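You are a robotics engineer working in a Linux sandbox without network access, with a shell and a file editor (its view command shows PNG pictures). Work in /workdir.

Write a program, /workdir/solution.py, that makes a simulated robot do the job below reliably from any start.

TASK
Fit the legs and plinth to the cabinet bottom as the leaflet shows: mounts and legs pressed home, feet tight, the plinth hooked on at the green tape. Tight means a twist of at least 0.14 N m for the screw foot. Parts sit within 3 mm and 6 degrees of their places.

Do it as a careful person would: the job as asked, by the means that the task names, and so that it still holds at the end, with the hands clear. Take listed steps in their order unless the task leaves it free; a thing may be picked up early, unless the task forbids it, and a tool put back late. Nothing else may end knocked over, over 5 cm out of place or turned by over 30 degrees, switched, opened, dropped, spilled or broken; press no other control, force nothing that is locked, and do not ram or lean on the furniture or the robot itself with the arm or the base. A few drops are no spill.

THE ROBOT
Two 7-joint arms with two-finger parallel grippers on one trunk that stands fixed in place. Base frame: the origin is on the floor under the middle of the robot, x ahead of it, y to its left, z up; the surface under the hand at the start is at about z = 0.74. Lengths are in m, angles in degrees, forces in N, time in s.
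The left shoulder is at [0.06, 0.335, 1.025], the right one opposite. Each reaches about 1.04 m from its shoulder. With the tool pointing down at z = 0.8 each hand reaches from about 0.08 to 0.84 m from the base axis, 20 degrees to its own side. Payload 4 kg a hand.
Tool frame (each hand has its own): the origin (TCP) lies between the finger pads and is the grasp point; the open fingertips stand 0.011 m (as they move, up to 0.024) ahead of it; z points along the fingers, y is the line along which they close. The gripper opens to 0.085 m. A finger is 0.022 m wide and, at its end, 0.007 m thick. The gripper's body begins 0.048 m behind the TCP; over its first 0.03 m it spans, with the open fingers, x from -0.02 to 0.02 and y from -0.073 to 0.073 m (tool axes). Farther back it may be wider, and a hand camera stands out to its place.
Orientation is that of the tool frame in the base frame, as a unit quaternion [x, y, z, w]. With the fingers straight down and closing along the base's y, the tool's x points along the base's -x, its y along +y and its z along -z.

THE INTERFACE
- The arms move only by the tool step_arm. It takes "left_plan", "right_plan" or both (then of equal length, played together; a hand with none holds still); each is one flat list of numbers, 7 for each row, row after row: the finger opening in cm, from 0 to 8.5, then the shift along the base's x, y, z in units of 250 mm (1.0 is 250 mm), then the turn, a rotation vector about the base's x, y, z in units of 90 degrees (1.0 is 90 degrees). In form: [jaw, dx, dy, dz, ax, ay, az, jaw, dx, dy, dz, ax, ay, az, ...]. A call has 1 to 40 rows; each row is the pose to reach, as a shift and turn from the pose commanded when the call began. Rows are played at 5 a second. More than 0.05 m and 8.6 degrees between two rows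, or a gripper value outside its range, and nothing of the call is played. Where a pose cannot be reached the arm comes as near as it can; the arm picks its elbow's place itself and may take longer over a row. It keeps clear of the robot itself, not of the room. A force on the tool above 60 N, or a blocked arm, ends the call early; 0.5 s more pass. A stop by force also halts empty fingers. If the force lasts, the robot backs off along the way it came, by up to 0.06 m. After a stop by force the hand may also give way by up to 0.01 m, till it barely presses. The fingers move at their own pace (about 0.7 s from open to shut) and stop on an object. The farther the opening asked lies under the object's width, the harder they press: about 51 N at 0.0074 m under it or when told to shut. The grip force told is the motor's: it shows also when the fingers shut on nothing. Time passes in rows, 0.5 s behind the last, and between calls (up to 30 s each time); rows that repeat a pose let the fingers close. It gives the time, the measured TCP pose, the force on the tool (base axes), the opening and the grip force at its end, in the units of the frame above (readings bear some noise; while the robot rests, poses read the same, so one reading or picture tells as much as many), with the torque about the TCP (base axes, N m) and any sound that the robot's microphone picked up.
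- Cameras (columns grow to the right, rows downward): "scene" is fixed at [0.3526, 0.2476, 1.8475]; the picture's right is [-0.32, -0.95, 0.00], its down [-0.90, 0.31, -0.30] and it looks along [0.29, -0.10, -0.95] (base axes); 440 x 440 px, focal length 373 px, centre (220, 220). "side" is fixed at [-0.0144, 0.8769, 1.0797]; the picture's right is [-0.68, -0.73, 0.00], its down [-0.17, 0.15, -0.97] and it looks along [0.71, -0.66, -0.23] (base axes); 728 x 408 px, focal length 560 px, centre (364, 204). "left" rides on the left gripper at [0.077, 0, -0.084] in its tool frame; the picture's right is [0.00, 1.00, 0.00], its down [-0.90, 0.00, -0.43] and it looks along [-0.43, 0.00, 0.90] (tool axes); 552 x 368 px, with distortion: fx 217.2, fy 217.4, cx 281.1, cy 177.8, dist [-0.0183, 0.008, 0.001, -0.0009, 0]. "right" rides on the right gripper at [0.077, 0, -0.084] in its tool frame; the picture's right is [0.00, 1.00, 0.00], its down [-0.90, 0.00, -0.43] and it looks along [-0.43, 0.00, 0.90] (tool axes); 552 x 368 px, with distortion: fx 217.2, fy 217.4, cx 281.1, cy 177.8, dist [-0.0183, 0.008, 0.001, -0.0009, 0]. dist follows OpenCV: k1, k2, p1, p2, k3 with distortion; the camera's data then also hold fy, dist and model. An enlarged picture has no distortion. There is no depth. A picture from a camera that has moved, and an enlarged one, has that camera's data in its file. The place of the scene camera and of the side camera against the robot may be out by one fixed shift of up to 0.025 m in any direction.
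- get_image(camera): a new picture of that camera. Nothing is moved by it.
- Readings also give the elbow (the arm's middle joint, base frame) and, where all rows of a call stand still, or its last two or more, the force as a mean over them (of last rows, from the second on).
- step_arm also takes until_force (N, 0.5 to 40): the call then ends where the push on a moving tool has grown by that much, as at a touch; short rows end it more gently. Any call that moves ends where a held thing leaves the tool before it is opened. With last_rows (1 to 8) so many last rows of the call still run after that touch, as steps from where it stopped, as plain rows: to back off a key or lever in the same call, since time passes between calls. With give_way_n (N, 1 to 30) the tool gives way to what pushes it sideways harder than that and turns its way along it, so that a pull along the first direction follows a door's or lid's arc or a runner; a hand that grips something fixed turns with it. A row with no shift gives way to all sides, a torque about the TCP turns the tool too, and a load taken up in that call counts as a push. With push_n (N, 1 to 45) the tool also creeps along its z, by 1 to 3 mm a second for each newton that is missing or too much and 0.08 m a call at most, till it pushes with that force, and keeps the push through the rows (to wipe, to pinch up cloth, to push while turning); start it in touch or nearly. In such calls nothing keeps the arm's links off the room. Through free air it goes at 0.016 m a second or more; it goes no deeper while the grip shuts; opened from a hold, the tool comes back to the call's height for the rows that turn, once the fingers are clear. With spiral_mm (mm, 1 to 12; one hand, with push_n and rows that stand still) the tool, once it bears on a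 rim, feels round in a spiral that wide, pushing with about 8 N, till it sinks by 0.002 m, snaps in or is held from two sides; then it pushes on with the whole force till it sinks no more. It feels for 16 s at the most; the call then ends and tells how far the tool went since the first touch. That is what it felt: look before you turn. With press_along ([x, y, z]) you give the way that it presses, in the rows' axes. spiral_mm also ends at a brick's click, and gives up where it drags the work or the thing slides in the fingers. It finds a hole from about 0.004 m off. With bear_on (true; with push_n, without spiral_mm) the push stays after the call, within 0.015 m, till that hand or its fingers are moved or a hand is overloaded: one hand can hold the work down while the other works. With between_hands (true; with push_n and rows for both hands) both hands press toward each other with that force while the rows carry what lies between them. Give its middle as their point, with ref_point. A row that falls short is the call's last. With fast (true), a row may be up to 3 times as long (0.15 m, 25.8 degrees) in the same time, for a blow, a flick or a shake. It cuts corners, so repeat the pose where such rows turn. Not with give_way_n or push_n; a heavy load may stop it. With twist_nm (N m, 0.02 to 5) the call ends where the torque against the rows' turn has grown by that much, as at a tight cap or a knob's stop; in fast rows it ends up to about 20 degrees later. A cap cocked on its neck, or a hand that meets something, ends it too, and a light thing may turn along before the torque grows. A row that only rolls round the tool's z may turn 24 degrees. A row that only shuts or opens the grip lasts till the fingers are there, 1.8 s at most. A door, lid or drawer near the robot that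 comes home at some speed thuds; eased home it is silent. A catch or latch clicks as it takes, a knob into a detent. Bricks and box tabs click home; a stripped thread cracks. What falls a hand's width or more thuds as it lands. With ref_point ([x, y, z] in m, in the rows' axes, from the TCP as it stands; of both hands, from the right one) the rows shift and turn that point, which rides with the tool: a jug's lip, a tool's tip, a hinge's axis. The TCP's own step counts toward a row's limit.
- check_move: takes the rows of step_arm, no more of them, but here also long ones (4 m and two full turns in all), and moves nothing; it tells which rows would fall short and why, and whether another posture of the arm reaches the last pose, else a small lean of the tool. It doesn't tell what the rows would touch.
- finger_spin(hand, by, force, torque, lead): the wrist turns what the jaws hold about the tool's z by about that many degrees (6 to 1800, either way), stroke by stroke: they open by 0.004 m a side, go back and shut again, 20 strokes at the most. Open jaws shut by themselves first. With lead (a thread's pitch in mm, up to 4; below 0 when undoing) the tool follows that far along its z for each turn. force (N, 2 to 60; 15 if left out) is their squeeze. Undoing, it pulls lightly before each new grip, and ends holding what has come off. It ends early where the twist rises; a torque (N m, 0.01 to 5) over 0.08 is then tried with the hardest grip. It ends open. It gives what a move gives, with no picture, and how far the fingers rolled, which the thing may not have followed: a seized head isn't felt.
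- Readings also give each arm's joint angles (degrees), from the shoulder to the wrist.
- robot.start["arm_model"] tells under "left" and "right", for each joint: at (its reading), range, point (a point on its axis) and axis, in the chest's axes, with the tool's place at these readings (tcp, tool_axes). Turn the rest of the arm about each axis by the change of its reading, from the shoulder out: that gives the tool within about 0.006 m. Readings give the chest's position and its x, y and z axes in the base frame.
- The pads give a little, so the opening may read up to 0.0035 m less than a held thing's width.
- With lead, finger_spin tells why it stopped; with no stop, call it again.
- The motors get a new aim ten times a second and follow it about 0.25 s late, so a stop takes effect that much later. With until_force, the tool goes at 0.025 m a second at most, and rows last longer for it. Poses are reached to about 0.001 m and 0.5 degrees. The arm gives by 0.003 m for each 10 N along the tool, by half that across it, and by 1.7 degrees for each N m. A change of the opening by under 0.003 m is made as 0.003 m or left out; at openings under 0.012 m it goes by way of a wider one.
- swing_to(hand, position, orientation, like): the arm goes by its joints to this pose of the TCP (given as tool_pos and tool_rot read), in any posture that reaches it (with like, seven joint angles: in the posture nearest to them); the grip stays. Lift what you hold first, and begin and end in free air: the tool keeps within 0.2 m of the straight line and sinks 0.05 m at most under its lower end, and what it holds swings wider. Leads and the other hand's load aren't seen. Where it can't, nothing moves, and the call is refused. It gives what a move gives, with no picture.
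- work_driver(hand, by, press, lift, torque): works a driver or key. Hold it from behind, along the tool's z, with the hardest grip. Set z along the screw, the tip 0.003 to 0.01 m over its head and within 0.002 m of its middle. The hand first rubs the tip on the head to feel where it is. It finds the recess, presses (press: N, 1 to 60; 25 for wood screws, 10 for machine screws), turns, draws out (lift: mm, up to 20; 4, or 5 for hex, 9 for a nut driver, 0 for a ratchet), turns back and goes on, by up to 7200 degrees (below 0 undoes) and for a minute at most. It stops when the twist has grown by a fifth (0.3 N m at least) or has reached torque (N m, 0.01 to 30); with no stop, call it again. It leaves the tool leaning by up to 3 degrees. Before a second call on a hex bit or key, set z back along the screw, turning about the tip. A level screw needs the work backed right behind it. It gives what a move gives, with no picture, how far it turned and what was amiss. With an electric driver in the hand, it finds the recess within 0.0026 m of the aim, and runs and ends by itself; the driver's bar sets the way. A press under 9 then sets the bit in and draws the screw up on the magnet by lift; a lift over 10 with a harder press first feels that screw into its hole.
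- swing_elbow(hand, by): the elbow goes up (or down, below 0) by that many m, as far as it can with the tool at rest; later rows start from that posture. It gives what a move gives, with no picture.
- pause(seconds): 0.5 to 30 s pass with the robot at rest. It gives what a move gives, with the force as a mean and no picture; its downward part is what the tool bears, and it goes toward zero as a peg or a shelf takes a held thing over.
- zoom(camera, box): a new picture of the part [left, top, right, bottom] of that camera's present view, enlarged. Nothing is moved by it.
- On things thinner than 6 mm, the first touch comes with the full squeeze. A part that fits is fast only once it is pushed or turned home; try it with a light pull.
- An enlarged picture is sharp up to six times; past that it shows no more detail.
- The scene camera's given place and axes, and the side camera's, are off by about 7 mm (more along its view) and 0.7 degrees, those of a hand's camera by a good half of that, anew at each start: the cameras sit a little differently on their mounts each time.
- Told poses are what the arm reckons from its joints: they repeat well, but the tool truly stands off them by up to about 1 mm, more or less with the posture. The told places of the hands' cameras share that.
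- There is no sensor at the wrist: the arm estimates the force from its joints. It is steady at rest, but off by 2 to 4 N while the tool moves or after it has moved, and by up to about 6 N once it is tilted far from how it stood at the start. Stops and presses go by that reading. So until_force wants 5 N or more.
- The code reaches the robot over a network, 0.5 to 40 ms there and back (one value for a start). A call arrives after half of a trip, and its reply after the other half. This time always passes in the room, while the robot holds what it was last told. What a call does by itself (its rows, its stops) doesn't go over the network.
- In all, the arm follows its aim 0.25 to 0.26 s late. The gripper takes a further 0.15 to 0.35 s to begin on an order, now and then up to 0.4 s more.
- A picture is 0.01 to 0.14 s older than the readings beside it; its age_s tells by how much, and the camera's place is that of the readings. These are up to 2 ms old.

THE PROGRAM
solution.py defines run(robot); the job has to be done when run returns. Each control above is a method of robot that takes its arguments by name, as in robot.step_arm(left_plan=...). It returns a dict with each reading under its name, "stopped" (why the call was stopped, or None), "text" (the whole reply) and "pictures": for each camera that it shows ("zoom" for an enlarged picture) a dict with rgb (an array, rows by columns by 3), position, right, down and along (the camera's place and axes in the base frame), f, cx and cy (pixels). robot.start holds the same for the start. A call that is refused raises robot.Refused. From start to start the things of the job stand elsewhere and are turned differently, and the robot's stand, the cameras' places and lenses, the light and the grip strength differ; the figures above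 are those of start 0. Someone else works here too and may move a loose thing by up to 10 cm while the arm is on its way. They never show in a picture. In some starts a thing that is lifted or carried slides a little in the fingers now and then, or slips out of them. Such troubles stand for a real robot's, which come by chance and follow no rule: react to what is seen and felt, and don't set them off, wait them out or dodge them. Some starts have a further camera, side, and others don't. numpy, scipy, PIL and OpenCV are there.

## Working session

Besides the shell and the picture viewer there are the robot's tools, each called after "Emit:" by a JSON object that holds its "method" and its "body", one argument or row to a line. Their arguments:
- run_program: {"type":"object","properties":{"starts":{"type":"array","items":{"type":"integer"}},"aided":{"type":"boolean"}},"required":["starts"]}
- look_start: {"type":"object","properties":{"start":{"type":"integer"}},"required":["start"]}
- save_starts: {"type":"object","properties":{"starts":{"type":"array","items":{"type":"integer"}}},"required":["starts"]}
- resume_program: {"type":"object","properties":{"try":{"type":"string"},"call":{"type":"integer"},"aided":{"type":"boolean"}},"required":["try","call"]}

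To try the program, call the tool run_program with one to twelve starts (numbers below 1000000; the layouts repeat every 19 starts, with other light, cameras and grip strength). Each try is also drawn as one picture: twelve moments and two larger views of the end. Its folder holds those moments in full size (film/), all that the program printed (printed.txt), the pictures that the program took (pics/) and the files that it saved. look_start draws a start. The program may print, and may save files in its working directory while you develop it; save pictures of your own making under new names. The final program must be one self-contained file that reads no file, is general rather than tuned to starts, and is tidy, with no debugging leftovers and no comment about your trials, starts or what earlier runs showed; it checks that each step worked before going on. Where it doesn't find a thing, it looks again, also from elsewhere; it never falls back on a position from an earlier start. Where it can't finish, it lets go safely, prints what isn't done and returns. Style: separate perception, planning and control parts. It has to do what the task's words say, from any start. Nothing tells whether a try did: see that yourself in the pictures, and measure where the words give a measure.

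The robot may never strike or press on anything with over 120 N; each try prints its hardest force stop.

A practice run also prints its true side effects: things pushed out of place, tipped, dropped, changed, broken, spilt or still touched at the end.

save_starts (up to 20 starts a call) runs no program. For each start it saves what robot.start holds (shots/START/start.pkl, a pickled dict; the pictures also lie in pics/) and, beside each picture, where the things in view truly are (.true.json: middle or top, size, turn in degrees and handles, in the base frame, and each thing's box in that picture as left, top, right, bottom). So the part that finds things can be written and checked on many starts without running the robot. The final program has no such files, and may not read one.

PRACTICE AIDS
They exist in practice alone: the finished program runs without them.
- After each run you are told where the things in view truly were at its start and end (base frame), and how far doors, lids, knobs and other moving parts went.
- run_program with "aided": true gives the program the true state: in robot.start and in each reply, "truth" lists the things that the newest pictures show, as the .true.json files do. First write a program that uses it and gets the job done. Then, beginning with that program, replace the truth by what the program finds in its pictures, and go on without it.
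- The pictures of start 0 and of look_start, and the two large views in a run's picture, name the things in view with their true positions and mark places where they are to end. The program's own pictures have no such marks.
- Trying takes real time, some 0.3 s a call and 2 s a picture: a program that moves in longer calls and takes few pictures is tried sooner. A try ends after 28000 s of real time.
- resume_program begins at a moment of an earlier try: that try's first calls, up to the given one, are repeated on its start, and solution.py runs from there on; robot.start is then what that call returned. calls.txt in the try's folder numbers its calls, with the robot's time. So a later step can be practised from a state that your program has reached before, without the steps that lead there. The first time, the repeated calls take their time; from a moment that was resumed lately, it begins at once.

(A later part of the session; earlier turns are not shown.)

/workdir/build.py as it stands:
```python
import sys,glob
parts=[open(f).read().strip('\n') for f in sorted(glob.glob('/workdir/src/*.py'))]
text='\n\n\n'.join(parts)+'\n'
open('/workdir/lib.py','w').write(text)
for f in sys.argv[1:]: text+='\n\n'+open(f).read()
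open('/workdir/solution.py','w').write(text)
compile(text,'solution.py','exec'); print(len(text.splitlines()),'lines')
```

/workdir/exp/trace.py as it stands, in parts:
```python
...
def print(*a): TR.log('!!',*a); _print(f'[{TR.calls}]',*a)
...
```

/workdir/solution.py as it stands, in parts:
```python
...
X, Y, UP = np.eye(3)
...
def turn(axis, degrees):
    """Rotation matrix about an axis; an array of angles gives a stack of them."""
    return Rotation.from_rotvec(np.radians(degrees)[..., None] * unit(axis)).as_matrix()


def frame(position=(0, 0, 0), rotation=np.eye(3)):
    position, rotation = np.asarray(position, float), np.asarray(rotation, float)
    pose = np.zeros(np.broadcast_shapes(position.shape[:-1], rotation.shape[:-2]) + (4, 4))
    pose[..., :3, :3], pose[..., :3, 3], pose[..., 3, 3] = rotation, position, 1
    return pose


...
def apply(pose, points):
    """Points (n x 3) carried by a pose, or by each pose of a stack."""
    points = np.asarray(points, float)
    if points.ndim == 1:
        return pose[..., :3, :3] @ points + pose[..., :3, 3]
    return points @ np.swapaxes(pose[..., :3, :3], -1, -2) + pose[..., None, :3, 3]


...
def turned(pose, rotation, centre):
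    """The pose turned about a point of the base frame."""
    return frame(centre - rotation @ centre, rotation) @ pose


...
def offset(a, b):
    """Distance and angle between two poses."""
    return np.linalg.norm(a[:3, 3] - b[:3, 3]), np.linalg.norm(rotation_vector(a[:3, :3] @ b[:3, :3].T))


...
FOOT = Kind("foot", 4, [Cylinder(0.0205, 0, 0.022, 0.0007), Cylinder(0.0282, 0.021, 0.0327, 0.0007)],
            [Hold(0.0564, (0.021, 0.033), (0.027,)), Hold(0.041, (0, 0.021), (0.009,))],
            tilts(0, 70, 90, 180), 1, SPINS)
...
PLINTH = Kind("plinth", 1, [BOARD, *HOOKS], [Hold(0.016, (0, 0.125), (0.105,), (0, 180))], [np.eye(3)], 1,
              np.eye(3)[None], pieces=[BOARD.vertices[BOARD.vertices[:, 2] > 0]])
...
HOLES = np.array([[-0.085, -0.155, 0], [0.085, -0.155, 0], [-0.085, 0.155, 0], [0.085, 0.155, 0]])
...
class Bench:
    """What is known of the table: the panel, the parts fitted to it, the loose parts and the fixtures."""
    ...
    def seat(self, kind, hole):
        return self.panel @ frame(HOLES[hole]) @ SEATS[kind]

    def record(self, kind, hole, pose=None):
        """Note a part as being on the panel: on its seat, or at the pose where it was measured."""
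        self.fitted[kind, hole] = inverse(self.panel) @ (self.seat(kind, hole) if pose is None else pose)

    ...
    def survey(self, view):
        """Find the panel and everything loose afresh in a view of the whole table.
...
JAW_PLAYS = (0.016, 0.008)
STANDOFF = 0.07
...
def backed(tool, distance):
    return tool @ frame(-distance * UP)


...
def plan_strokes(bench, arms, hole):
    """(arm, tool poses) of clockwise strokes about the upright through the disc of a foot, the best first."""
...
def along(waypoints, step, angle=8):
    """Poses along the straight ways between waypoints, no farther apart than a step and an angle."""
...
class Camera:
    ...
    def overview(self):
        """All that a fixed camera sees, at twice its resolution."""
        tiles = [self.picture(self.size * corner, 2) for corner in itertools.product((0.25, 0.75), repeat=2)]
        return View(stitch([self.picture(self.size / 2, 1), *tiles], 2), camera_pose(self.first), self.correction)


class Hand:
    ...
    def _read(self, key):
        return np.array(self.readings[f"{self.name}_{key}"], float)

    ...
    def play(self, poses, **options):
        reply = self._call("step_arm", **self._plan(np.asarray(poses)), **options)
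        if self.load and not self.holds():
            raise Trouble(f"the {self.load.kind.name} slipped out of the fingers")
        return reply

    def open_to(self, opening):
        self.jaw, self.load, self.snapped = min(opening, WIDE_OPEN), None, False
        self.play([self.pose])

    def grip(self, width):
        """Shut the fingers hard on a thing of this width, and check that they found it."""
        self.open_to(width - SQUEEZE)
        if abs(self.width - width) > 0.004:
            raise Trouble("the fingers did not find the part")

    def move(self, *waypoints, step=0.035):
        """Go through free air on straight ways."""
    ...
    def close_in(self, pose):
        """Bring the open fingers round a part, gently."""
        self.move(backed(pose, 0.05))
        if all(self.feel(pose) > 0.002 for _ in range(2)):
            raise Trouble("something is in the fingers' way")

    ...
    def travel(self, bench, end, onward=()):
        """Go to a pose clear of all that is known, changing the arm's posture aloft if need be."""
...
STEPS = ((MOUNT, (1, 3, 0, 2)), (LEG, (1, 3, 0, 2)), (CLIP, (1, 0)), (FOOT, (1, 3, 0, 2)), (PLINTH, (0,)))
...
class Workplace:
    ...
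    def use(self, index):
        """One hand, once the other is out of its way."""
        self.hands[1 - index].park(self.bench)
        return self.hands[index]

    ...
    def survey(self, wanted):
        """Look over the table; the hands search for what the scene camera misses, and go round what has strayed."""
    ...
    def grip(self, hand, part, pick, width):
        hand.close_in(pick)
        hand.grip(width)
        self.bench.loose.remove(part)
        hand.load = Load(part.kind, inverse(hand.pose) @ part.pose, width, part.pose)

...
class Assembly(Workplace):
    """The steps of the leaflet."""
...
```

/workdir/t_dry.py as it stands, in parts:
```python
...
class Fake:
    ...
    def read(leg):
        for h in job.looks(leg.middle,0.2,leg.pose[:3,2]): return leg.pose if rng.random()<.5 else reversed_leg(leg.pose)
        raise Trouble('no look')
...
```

View /workdir/view/a.jpg

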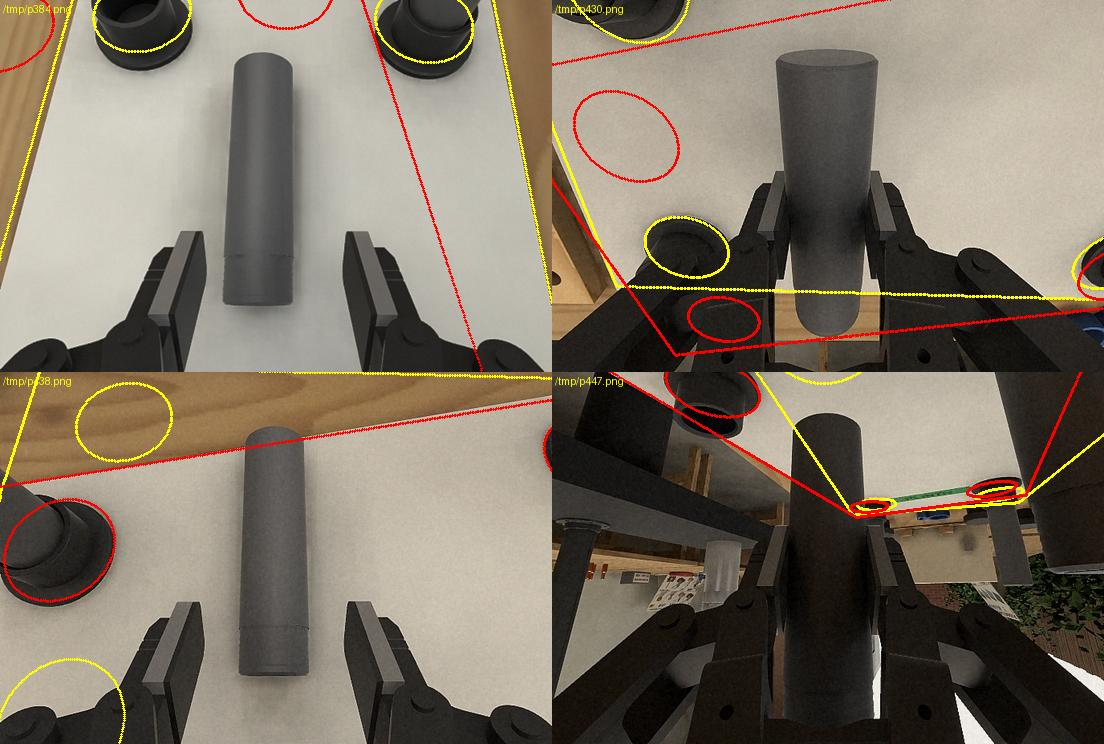

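```bash
cd /workdir && grep -n "class Bench" -A48 solution.py | head -90; grep -n "def plan_strokes" -A28 solution.py; for s in 100 107; do echo $s; tail -75 runs/033_start$s/calls.txt | awk '{printf "%s:%s:%s ", $1,$2,substr($4,1,5)} END{print ""}'; done
```

```text
979:class Bench:
980-    """What is known of the table: the panel, the parts fitted to it, the loose parts and the fixtures."""
981-
982-    def __init__(self, panel):
983-        self.panel = panel
984-        self.fitted = {}
985-        self.loose = []
986-        self.doubts = []
987-        self.table = self.rack = self.stand = self.leaflet = None
988-
989-    def seat(self, kind, hole):
990-        return self.panel @ frame(HOLES[hole]) @ SEATS[kind]
991-
992-    def record(self, kind, hole, pose=None):
993-        """Note a part as being on the panel: on its seat, or at the pose where it was measured."""
994-        self.fitted[kind, hole] = inverse(self.panel) @ (self.seat(kind, hole) if pose is None else pose)
995-
996-    def part_at(self, kind, hole):
997-        return Part(kind, self.panel @ self.fitted[kind, hole])
998-
999-    @contextlib.contextmanager
1000-    def loosened(self, kind, hole):
1001-        """Count a fitted part as loose for a while, so that it can be gripped."""
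1002-        part = self.part_at(kind, hole)
1003-        del self.fitted[kind, hole]
1004-        self.loose.append(part)
1005-        try:
1006-            yield part
1007-        finally:
1008-            self.loose = [other for other in self.loose if other is not part]
1009-            self.record(kind, hole, part.pose)
1010-
1011-    def parts(self, without=None, but_hole=None):
1012-        """All known parts, save one loose part or those at one hole."""
1013-        fitted = [self.part_at(kind, hole) for kind, hole in self.fitted if hole != but_hole or kind is PLINTH]
1014-        return [part for part in self.loose if part is not without] + fitted
1015-
1016-    def surfaces(self):
1017-        return [(TABLE, self.panel), (PANEL, self.panel)]
1018-
1019-    def things(self, without=None, but_hole=None):
1020-        """(solid, pose) of all that stands on the table or the panel, save one loose part or those at one hole."""
1021-        solids = [(solid, part.pose) for part in self.parts(without, but_hole) for solid in part.kind.solids]
1022-        fixtures = (RACK, self.rack), (PLINTH_STAND, self.stand), (LEAFLET, self.leaflet)
1023-        return solids + [(solid, pose) for solid, pose in fixtures if pose is not None]
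1024-
1025-    def forget(self, part):
1026-        self.loose.remove(part)
1027-        self.doubts.append(part.middle)
1490:def plan_strokes(bench, arms, hole):
1491-    """(arm, tool poses) of clockwise strokes about the upright through the disc of a foot, the best first."""
1492-    plans, centre = [], apply(bench.part_at(FOOT, hole).pose, FOOT.holds[0].stations[0] * UP)
1493-    for (index, arm), lean in itertools.product(enumerate(arms), (0, 12, 24, 36)):
1494-        rotations = np.array([leaning(heading(centre - arm.shoulder) + angle, lean)
1495-                              for angle in np.arange(90, -91, -STROKE_STEP)])
1496-        tools = backed(frame(centre, rotations), 0.008)
1497-        gaps = clearance(tools, hand_spheres(0.075), bench.things(but_hole=hole))
1498-        costs = reaching(arm, tools, 0.03, np.where(gaps > 0.005, 0.4 * (lean / 45) ** 2, np.inf))
1499-        for rows in (16, 12, 8, 5):
1500-            worst = np.lib.stride_tricks.sliding_window_view(costs, rows + 1).max(axis=1)
1501-            plans.append((worst.min() + 16 / rows, index, tools[worst.argmin():worst.argmin() + rows + 1]))
1502-    return [plan[1:] for plan in sorted(plans, key=lambda plan: plan[0]) if np.isfinite(plan[0])]
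1503-
1504-
1505-def along(waypoints, step, angle=8):
1506-    """Poses along the straight ways between waypoints, no farther apart than a step and an angle."""
1507-    poses = []
1508-    for start, end in zip(waypoints, waypoints[1:]):
1509-        count = np.max(np.divide(offset(start, end), (step, angle)))
1510-        if count > 1e-6 or end is waypoints[-1]:
1511-            poses.extend(blend(start, end, np.linspace(0, 1, int(count) + 2)[1:]))
1512-    return np.array(poses)
1513-
1514-
1515-def plan_paths(bench, arm, joints, start, end, onward, spheres):
1516-    """Lists of waypoints from one tool pose to another, the lowest first.
1517-
1518-    They keep the spheres clear, and the arm can follow them and the onward poses from its present joint angles.
100
896:1571.3:step_ 897:1572.0:step_ 898:1573.7:step_ 899:1573.8:check 900:1575.8:step_ 901:1579.9:swing 902:1579.9:zoom 903:1580.0:zoom 904:1580.0:zoom 905:1580.0:zoom 906:1580.1:zoom 907:1581.7:step_ 908:1581.7:check 909:1586.2:step_ 910:1589.1:step_ 911:1589.1:zoom 912:1589.2:zoom 913:1589.5:check 914:1593.3:step_ 915:1597.0:swing 916:1598.1:step_ 917:1598.2:check 918:1602.7:step_ 919:1607.2:step_ 920:1608.0:step_ 921:1608.8:step_ 922:1611.5:step_ 923:1612.8:step_ 924:1614.2:step_ 925:1615.3:step_ 926:1617.0:step_ 927:1617.1:check 928:1621.0:step_ 929:1624.6:swing 930:1625.3:step_ 931:1625.4:check 932:1629.1:step_ 933:1632.2:step_ 934:1632.2:zoom 935:1632.2:zoom 936:1633.1:step_ 937:1633.2:check 938:1635.1:step_ 939:1635.1:zoom 940:1635.2:zoom 941:1636.1:step_ 942:1636.1:check 943:1639.2:step_ 944:1639.2:zoom 945:1640.7:step_ 946:1640.7:check 947:1642.7:step_ 948:1642.7:zoom 949:1643.5:step_ 950:1646.2:step_ 951:1647.5:step_ 952:1649.0:step_ 953:1649.1:check 954:1652.2:step_ 955:1652.2:zoom 956:1652.4:zoom 957:1654.5:step_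 958:1655.8:step_ 959:1659.3:step_ 960:1661.3:step_ 961:1663.0:step_ 962:1663.7:step_ 963:1665.2:step_ 964:1665.3:check 965:1667.2:step_ 966:1667.2:zoom 967:1667.3:zoom 968:1667.4:check 969:1669.3:step_ 970:1673.1:swing 
107
851:1428.8:step_ 852:1429.5:step_ 853:1431.4:step_ 854:1432.2:step_ 855:1433.5:step_ 856:1434.2:step_ 857:1436.0:step_ 858:1436.9:step_ 859:1438.0:step_ 860:1438.7:step_ 861:1441.1:step_ 862:1441.2:check 863:1443.1:step_ 864:1448.9:swing 865:1448.9:zoom 866:1449.0:zoom 867:1449.0:zoom 868:1449.0:zoom 869:1449.0:zoom 870:1450.6:step_ 871:1450.7:check 872:1454.4:step_ 873:1457.5:step_ 874:1457.5:zoom 875:1457.5:zoom 876:1458.4:step_ 877:1458.4:check 878:1462.3:step_ 879:1463.4:step_ 880:1463.4:zoom 881:1463.4:zoom 882:1464.3:step_ 883:1464.3:check 884:1468.0:step_ 885:1469.1:step_ 886:1469.1:zoom 887:1470.7:step_ 888:1470.8:check 889:1472.7:step_ 890:1472.7:zoom 891:1473.5:step_ 892:1476.2:step_ 893:1477.5:step_ 894:1478.8:step_ 895:1478.9:check 896:1480.8:step_ 897:1480.8:zoom 898:1480.8:zoom 899:1482.8:step_ 900:1484.3:step_ 901:1487.8:step_ 902:1489.3:step_ 903:1491.2:step_ 904:1492.9:step_ 905:1492.9:check 906:1494.8:step_ 907:1494.8:zoom 908:1494.9:zoom 909:1496.3:step_ 910:1496.3:check 911:1498.2:step_ 912:1498.9:step_ 913:1501.6:step_ 914:1502.9:step_ 915:1504.8:step_ 916:1506.6:step_ 917:1508.3:step_ 918:1509.9:step_ 919:1509.9:check 920:1511.8:step_ 921:1511.8:zoom 922:1511.8:zoom 923:1512.0:check 924:1513.8:step_ 925:1517.7:swing 
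```

```bash
cd /workdir && cat > exp/tight.py <<'EOF'
# probe: twist every foot of a finished try with 0.2 N m and see whether it turns
def run(robot):
    class Spy:
        Refused = robot.Refused
        truth = []
        def __getattr__(s, name):
            def g(**k):
                r = getattr(robot, name)(**k)
                if r.get('truth'): Spy.truth = r['truth']
                return r
            return g
    spy = Spy()
    pics = {n: spy.get_image(camera=n)['pictures'][n] for n in ('left', 'right', 'scene')}
    globals()['colour_balance'] = lambda p: np.ones(3)
    Spy.start = dict(robot.start, pictures=pics)
    job = Assembly(spy)
    def named(n): return [t for t in Spy.truth if t['name'] == n]
    T = named('cabinet bottom panel')[0]
    P = frame([*T['centre'][:2], .758], turn(UP, T['yaw'] + 90))
    H = apply(P, HOLES); num = den = 0
    for m in [np.array(t['centre']) for t in named('screw foot')]:
        i = np.linalg.norm((H - m)[:, :2], axis=1).argmin()
        a = (H[i] - P[:3, 3])[:2]; b = (m - P[:3, 3])[:2]; num += a[0] * b[1] - a[1] * b[0]; den += a @ b
    bench = job.bench = Bench(turned(P, turn(UP, np.degrees(num / den)), P[:3, 3]))
    bench.survey(job.scene.overview())
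    bench.panel = turned(P, turn(UP, np.degrees(num / den)), P[:3, 3])
    bench.loose = [p for p in bench.loose if p.kind is PLINTH]
    for kind, holes in STEPS[:4]:
        for h in holes: bench.record(kind, h)
    def yaw(hole):
        spy.get_image(camera='scene'); a = Spy.truth
        spy.get_image(camera=hand.name); Spy.truth = a + Spy.truth
        near = lambda L: min(L, key=lambda t: np.linalg.norm(np.array(t['centre'])[:2] - bench.seat(FOOT, hole)[:2, 3]))
        return near(named('screw foot'))['yaw'], named('cabinet bottom panel')[0]['yaw']
    for hole in (1, 3, 0, 2):
        index, tools = plan_strokes(bench, job.arms, hole)[0]
        hand = job.use(index); hand.open_to(0.0564 + max(JAW_PLAYS))
        hand.travel(bench, backed(tools[0], STANDOFF), tools[::3])
        hand.close_in(tools[0]); hand.grip(0.0564)
        before, m0, p0 = yaw(hole), hand._read('ft_torque'), hand.pose
        r = hand.play(along(tools, 0.05, 1.0)[:30], twist_nm=0.2)
        m1 = hand._read('ft_torque'); a = offset(hand.pose, p0)[1]
        hand.open_to(0.0564 + max(JAW_PLAYS))
        print('hole', hole, 'foot/panel yaw', before, '->', yaw(hole), 'hand turned %.1f' % a, 'torque z %.3f' % (m1 - m0)[2], '|', r['stopped'])
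        hand.move(backed(hand.pose, STANDOFF), step=0.012)
EOF
python3 build.py exp/tight.py && tail -3 solution.py
```

```text
2308 lines
        hand.open_to(0.0564 + max(JAW_PLAYS))
        print('hole', hole, 'foot/panel yaw', before, '->', yaw(hole), 'hand turned %.1f' % a, 'torque z %.3f' % (m1 - m0)[2], '|', r['stopped'])
        hand.move(backed(hand.pose, STANDOFF), step=0.012)
```

Emit:
{"method": "resume_program", "body": {
  "try": "033_start100",
  "call": 901,
  "aided": true
}}

```text
start 100: the program ran to its end; ended at 1672 s after 73 calls; force stops 0; side effects: none; picture: runs/034_start100/film.png
truly, at the start (base frame, m): cabinet bottom panel middle [0.654, 0.118, 0.749], turned -91.0 degrees; plinth clip middle [0.496, -0.326, 0.747], turned 5.0 degrees; plinth clip middle [0.791, -0.267, 0.747], turned 7.0 degrees; plinth board middle [0.681, -0.333, 0.808], turned -93.0 degrees; leg mount middle [0.49, 0.392, 0.764], turned -91.0 degrees; cabinet leg middle [0.522, 0.53, 0.756], turned 34.0 degrees; screw foot middle [0.56, -0.203, 0.756], turned -83.0 degrees; leg mount middle [0.576, 0.391, 0.764], turned -91.0 degrees; cabinet leg middle [0.691, 0.473, 0.756], turned 178.0 degrees; screw foot middle [0.696, -0.444, 0.756], turned -119.0 degrees; leg mount middle [0.662, 0.389, 0.764], turned -91.0 degrees; cabinet leg middle [0.666, 0.621, 0.756], turned 88.0 degrees; screw foot middle [0.669, -0.159, 0.756], turned -17.0 degrees; leg mount middle [0.826, 0.424, 0.76], turned 85.0 degrees; cabinet leg middle [0.925, 0.448, 0.756], turned 67.0 degrees; screw foot middle [0.768, -0.185, 0.756], turned -64.0 degrees
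truly, at the end (base frame, m): cabinet bottom panel middle [0.655, 0.118, 0.749], turned -91.0 degrees; plinth clip middle [0.738, -0.048, 0.793], turned -82.0 degrees; plinth clip middle [0.567, -0.045, 0.793], turned -87.0 degrees; plinth board middle [0.681, -0.333, 0.808], turned -93.0 degrees; leg mount middle [0.566, -0.035, 0.766], turned 148.0 degrees; cabinet leg middle [0.736, -0.039, 0.823], turned 89.0 degrees; screw foot middle [0.743, 0.271, 0.88], turned -35.0 degrees; leg mount middle [0.573, 0.275, 0.766], turned -2.0 degrees; cabinet leg middle [0.566, -0.035, 0.823], turned 74.0 degrees; screw foot middle [0.566, -0.035, 0.88], turned -75.0 degrees; leg mount middle [0.743, 0.271, 0.766], turned 28.0 degrees; cabinet leg middle [0.743, 0.271, 0.823], turned 90.0 degrees; screw foot middle [0.736, -0.039, 0.88], turned -4.0 degrees; leg mount middle [0.736, -0.039, 0.766], turned 54.0 degrees; cabinet leg middle [0.573, 0.275, 0.823], turned -65.0 degrees; screw foot middle [0.573, 0.275, 0.88], turned -90.0 degrees
hole 1 foot/panel yaw (-4.0, -91.0) -> (-4.0, -91.0) hand turned 0.2 torque z 0.080 | stopped in row 3 (right hand): the torque grew by the amount asked; the commanded pose is now the measured one
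hole 3 foot/panel yaw (-35.0, -91.0) -> (-35.0, -91.0) hand turned 0.3 torque z 0.120 | stopped in row 2 (left hand): the torque grew by the amount asked; the commanded pose is now the measured one
hole 0 foot/panel yaw (-75.0, -91.0) -> (-75.0, -91.0) hand turned 0.2 torque z 0.070 | stopped in row 3 (right hand): the torque grew by the amount asked; the commanded pose is now the measured one
hole 2 foot/panel yaw (-90.0, -91.0) -> (-90.0, -91.0) hand turned 0.2 torque z -0.080 | stopped in row 2 (left hand): the torque grew by the amount asked; the commanded pose is now the measured one
```

```bash
cd /workdir && python3 - <<'EOF'
s=open('exp/tight.py').read()
a=s.index("        r = hand.play(along(tools"); b=s.index("        hand.open_to(0.0564 + max(JAW_PLAYS))\n        print")
s=s[:a]+'''        centre = bench.seat(FOOT, hole)[:3, 3]; log = []
        for step in range(3):
            hand.play([turned(hand.pose, turn(UP, -0.3), centre)] * 4)
            log.append('%.2f deg: %.2f N m' % (offset(hand.pose, p0)[1], (hand._read('ft_torque') - m0)[2]))
            if (hand._read('ft_torque') - m0)[2] > 0.3: break
'''+s[b:]
s=s.replace("""'hand turned %.1f' % a, 'torque z %.3f' % (m1 - m0)[2], '|', r['stopped'])""","log)")
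open('exp/tight.py','w').write(s)
EOF
python3 build.py exp/tight.py
```

```text
2311 lines
```

Emit:
{"method": "resume_program", "body": {
  "try": "033_start100",
  "call": 901,
  "aided": true
}}

```text
start 100: the program ran to its end; ended at 1682 s after 81 calls; force stops 0; side effects: none; picture: runs/035_start100/film.png
truly, at the start (base frame, m): cabinet bottom panel middle [0.654, 0.118, 0.749], turned -91.0 degrees; plinth clip middle [0.496, -0.326, 0.747], turned 5.0 degrees; plinth clip middle [0.791, -0.267, 0.747], turned 7.0 degrees; plinth board middle [0.681, -0.333, 0.808], turned -93.0 degrees; leg mount middle [0.49, 0.392, 0.764], turned -91.0 degrees; cabinet leg middle [0.522, 0.53, 0.756], turned 34.0 degrees; screw foot middle [0.56, -0.203, 0.756], turned -83.0 degrees; leg mount middle [0.576, 0.391, 0.764], turned -91.0 degrees; cabinet leg middle [0.691, 0.473, 0.756], turned 178.0 degrees; screw foot middle [0.696, -0.444, 0.756], turned -119.0 degrees; leg mount middle [0.662, 0.389, 0.764], turned -91.0 degrees; cabinet leg middle [0.666, 0.621, 0.756], turned 88.0 degrees; screw foot middle [0.669, -0.159, 0.756], turned -17.0 degrees; leg mount middle [0.826, 0.424, 0.76], turned 85.0 degrees; cabinet leg middle [0.925, 0.448, 0.756], turned 67.0 degrees; screw foot middle [0.768, -0.185, 0.756], turned -64.0 degrees
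truly, at the end (base frame, m): cabinet bottom panel middle [0.655, 0.118, 0.749], turned -91.0 degrees; plinth clip middle [0.737, -0.048, 0.793], turned -82.0 degrees; plinth clip middle [0.567, -0.045, 0.793], turned -87.0 degrees; plinth board middle [0.681, -0.333, 0.808], turned -93.0 degrees; leg mount middle [0.566, -0.035, 0.766], turned 148.0 degrees; cabinet leg middle [0.736, -0.039, 0.823], turned 89.0 degrees; screw foot middle [0.743, 0.271, 0.88], turned -35.0 degrees; leg mount middle [0.573, 0.275, 0.766], turned -2.0 degrees; cabinet leg middle [0.566, -0.035, 0.823], turned 74.0 degrees; screw foot middle [0.566, -0.035, 0.88], turned -75.0 degrees; leg mount middle [0.743, 0.271, 0.766], turned 28.0 degrees; cabinet leg middle [0.743, 0.271, 0.823], turned 90.0 degrees; screw foot middle [0.736, -0.039, 0.88], turned -4.0 degrees; leg mount middle [0.736, -0.039, 0.766], turned 54.0 degrees; cabinet leg middle [0.573, 0.275, 0.823], turned -65.0 degrees; screw foot middle [0.573, 0.275, 0.88], turned -90.0 degrees
hole 1 foot/panel yaw (-4.0, -91.0) -> (-4.0, -91.0) ['0.00 deg: -0.01 N m', '0.25 deg: 0.13 N m', '0.36 deg: 0.20 N m']
hole 3 foot/panel yaw (-35.0, -91.0) -> (-35.0, -91.0) ['0.00 deg: -0.01 N m', '0.28 deg: 0.08 N m', '0.28 deg: 0.07 N m']
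hole 0 foot/panel yaw (-75.0, -91.0) -> (-75.0, -91.0) ['0.25 deg: 0.19 N m', '0.25 deg: 0.26 N m', '0.28 deg: 0.53 N m']
hole 2 foot/panel yaw (-90.0, -91.0) -> (-90.0, -91.0) ['0.30 deg: 0.19 N m', '0.30 deg: 0.22 N m', '0.30 deg: 0.60 N m']
```

```bash
cd /workdir && sed -i 's/for step in range(3):/for step in range(8):/; s/turn(UP, -0.3), centre)/turn(UP, -0.6), centre)/; s/\[2\] > 0.3: break/[2] > 0.2: break/' exp/tight.py && python3 build.py exp/tight.py
```

```text
2311 lines
```

Emit:
{"method": "resume_program", "body": {
  "try": "033_start100",
  "call": 901,
  "aided": true
}}

```text
start 100: the program ran to its end; ended at 1680 s after 76 calls; force stops 0; side effects: none; picture: runs/036_start100/film.png
truly, at the start (base frame, m): cabinet bottom panel middle [0.654, 0.118, 0.749], turned -91.0 degrees; plinth clip middle [0.496, -0.326, 0.747], turned 5.0 degrees; plinth clip middle [0.791, -0.267, 0.747], turned 7.0 degrees; plinth board middle [0.681, -0.333, 0.808], turned -93.0 degrees; leg mount middle [0.49, 0.392, 0.764], turned -91.0 degrees; cabinet leg middle [0.522, 0.53, 0.756], turned 34.0 degrees; screw foot middle [0.56, -0.203, 0.756], turned -83.0 degrees; leg mount middle [0.576, 0.391, 0.764], turned -91.0 degrees; cabinet leg middle [0.691, 0.473, 0.756], turned 178.0 degrees; screw foot middle [0.696, -0.444, 0.756], turned -119.0 degrees; leg mount middle [0.662, 0.389, 0.764], turned -91.0 degrees; cabinet leg middle [0.666, 0.621, 0.756], turned 88.0 degrees; screw foot middle [0.669, -0.159, 0.756], turned -17.0 degrees; leg mount middle [0.826, 0.424, 0.76], turned 85.0 degrees; cabinet leg middle [0.925, 0.448, 0.756], turned 67.0 degrees; screw foot middle [0.768, -0.185, 0.756], turned -64.0 degrees
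truly, at the end (base frame, m): cabinet bottom panel middle [0.655, 0.118, 0.749], turned -91.0 degrees; plinth clip middle [0.737, -0.048, 0.793], turned -82.0 degrees; plinth clip middle [0.567, -0.045, 0.793], turned -87.0 degrees; plinth board middle [0.681, -0.333, 0.808], turned -93.0 degrees; leg mount middle [0.566, -0.035, 0.766], turned 148.0 degrees; cabinet leg middle [0.736, -0.039, 0.823], turned 89.0 degrees; screw foot middle [0.743, 0.271, 0.88], turned -35.0 degrees; leg mount middle [0.573, 0.275, 0.766], turned -2.0 degrees; cabinet leg middle [0.566, -0.035, 0.823], turned 74.0 degrees; screw foot middle [0.566, -0.035, 0.88], turned -75.0 degrees; leg mount middle [0.743, 0.271, 0.766], turned 28.0 degrees; cabinet leg middle [0.743, 0.271, 0.823], turned 90.0 degrees; screw foot middle [0.736, -0.039, 0.88], turned -4.0 degrees; leg mount middle [0.736, -0.039, 0.766], turned 54.0 degrees; cabinet leg middle [0.573, 0.275, 0.823], turned -65.0 degrees; screw foot middle [0.573, 0.275, 0.88], turned -90.0 degrees
hole 1 foot/panel yaw (-4.0, -91.0) -> (-4.0, -91.0) ['0.36 deg: 0.23 N m']
hole 3 foot/panel yaw (-35.0, -91.0) -> (-35.0, -91.0) ['0.28 deg: 0.20 N m', '0.44 deg: 0.55 N m']
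hole 0 foot/panel yaw (-75.0, -91.0) -> (-75.0, -91.0) ['0.30 deg: 0.17 N m', '0.44 deg: 0.55 N m']
hole 2 foot/panel yaw (-90.0, -91.0) -> (-90.0, -91.0) ['0.19 deg: 0.15 N m', '0.19 deg: 0.44 N m']
```

```bash
cd /workdir && python3 build.py && cmp solution.py solution_033.py && echo "clean build restored"
```

```text
2261 lines
clean build restored
```

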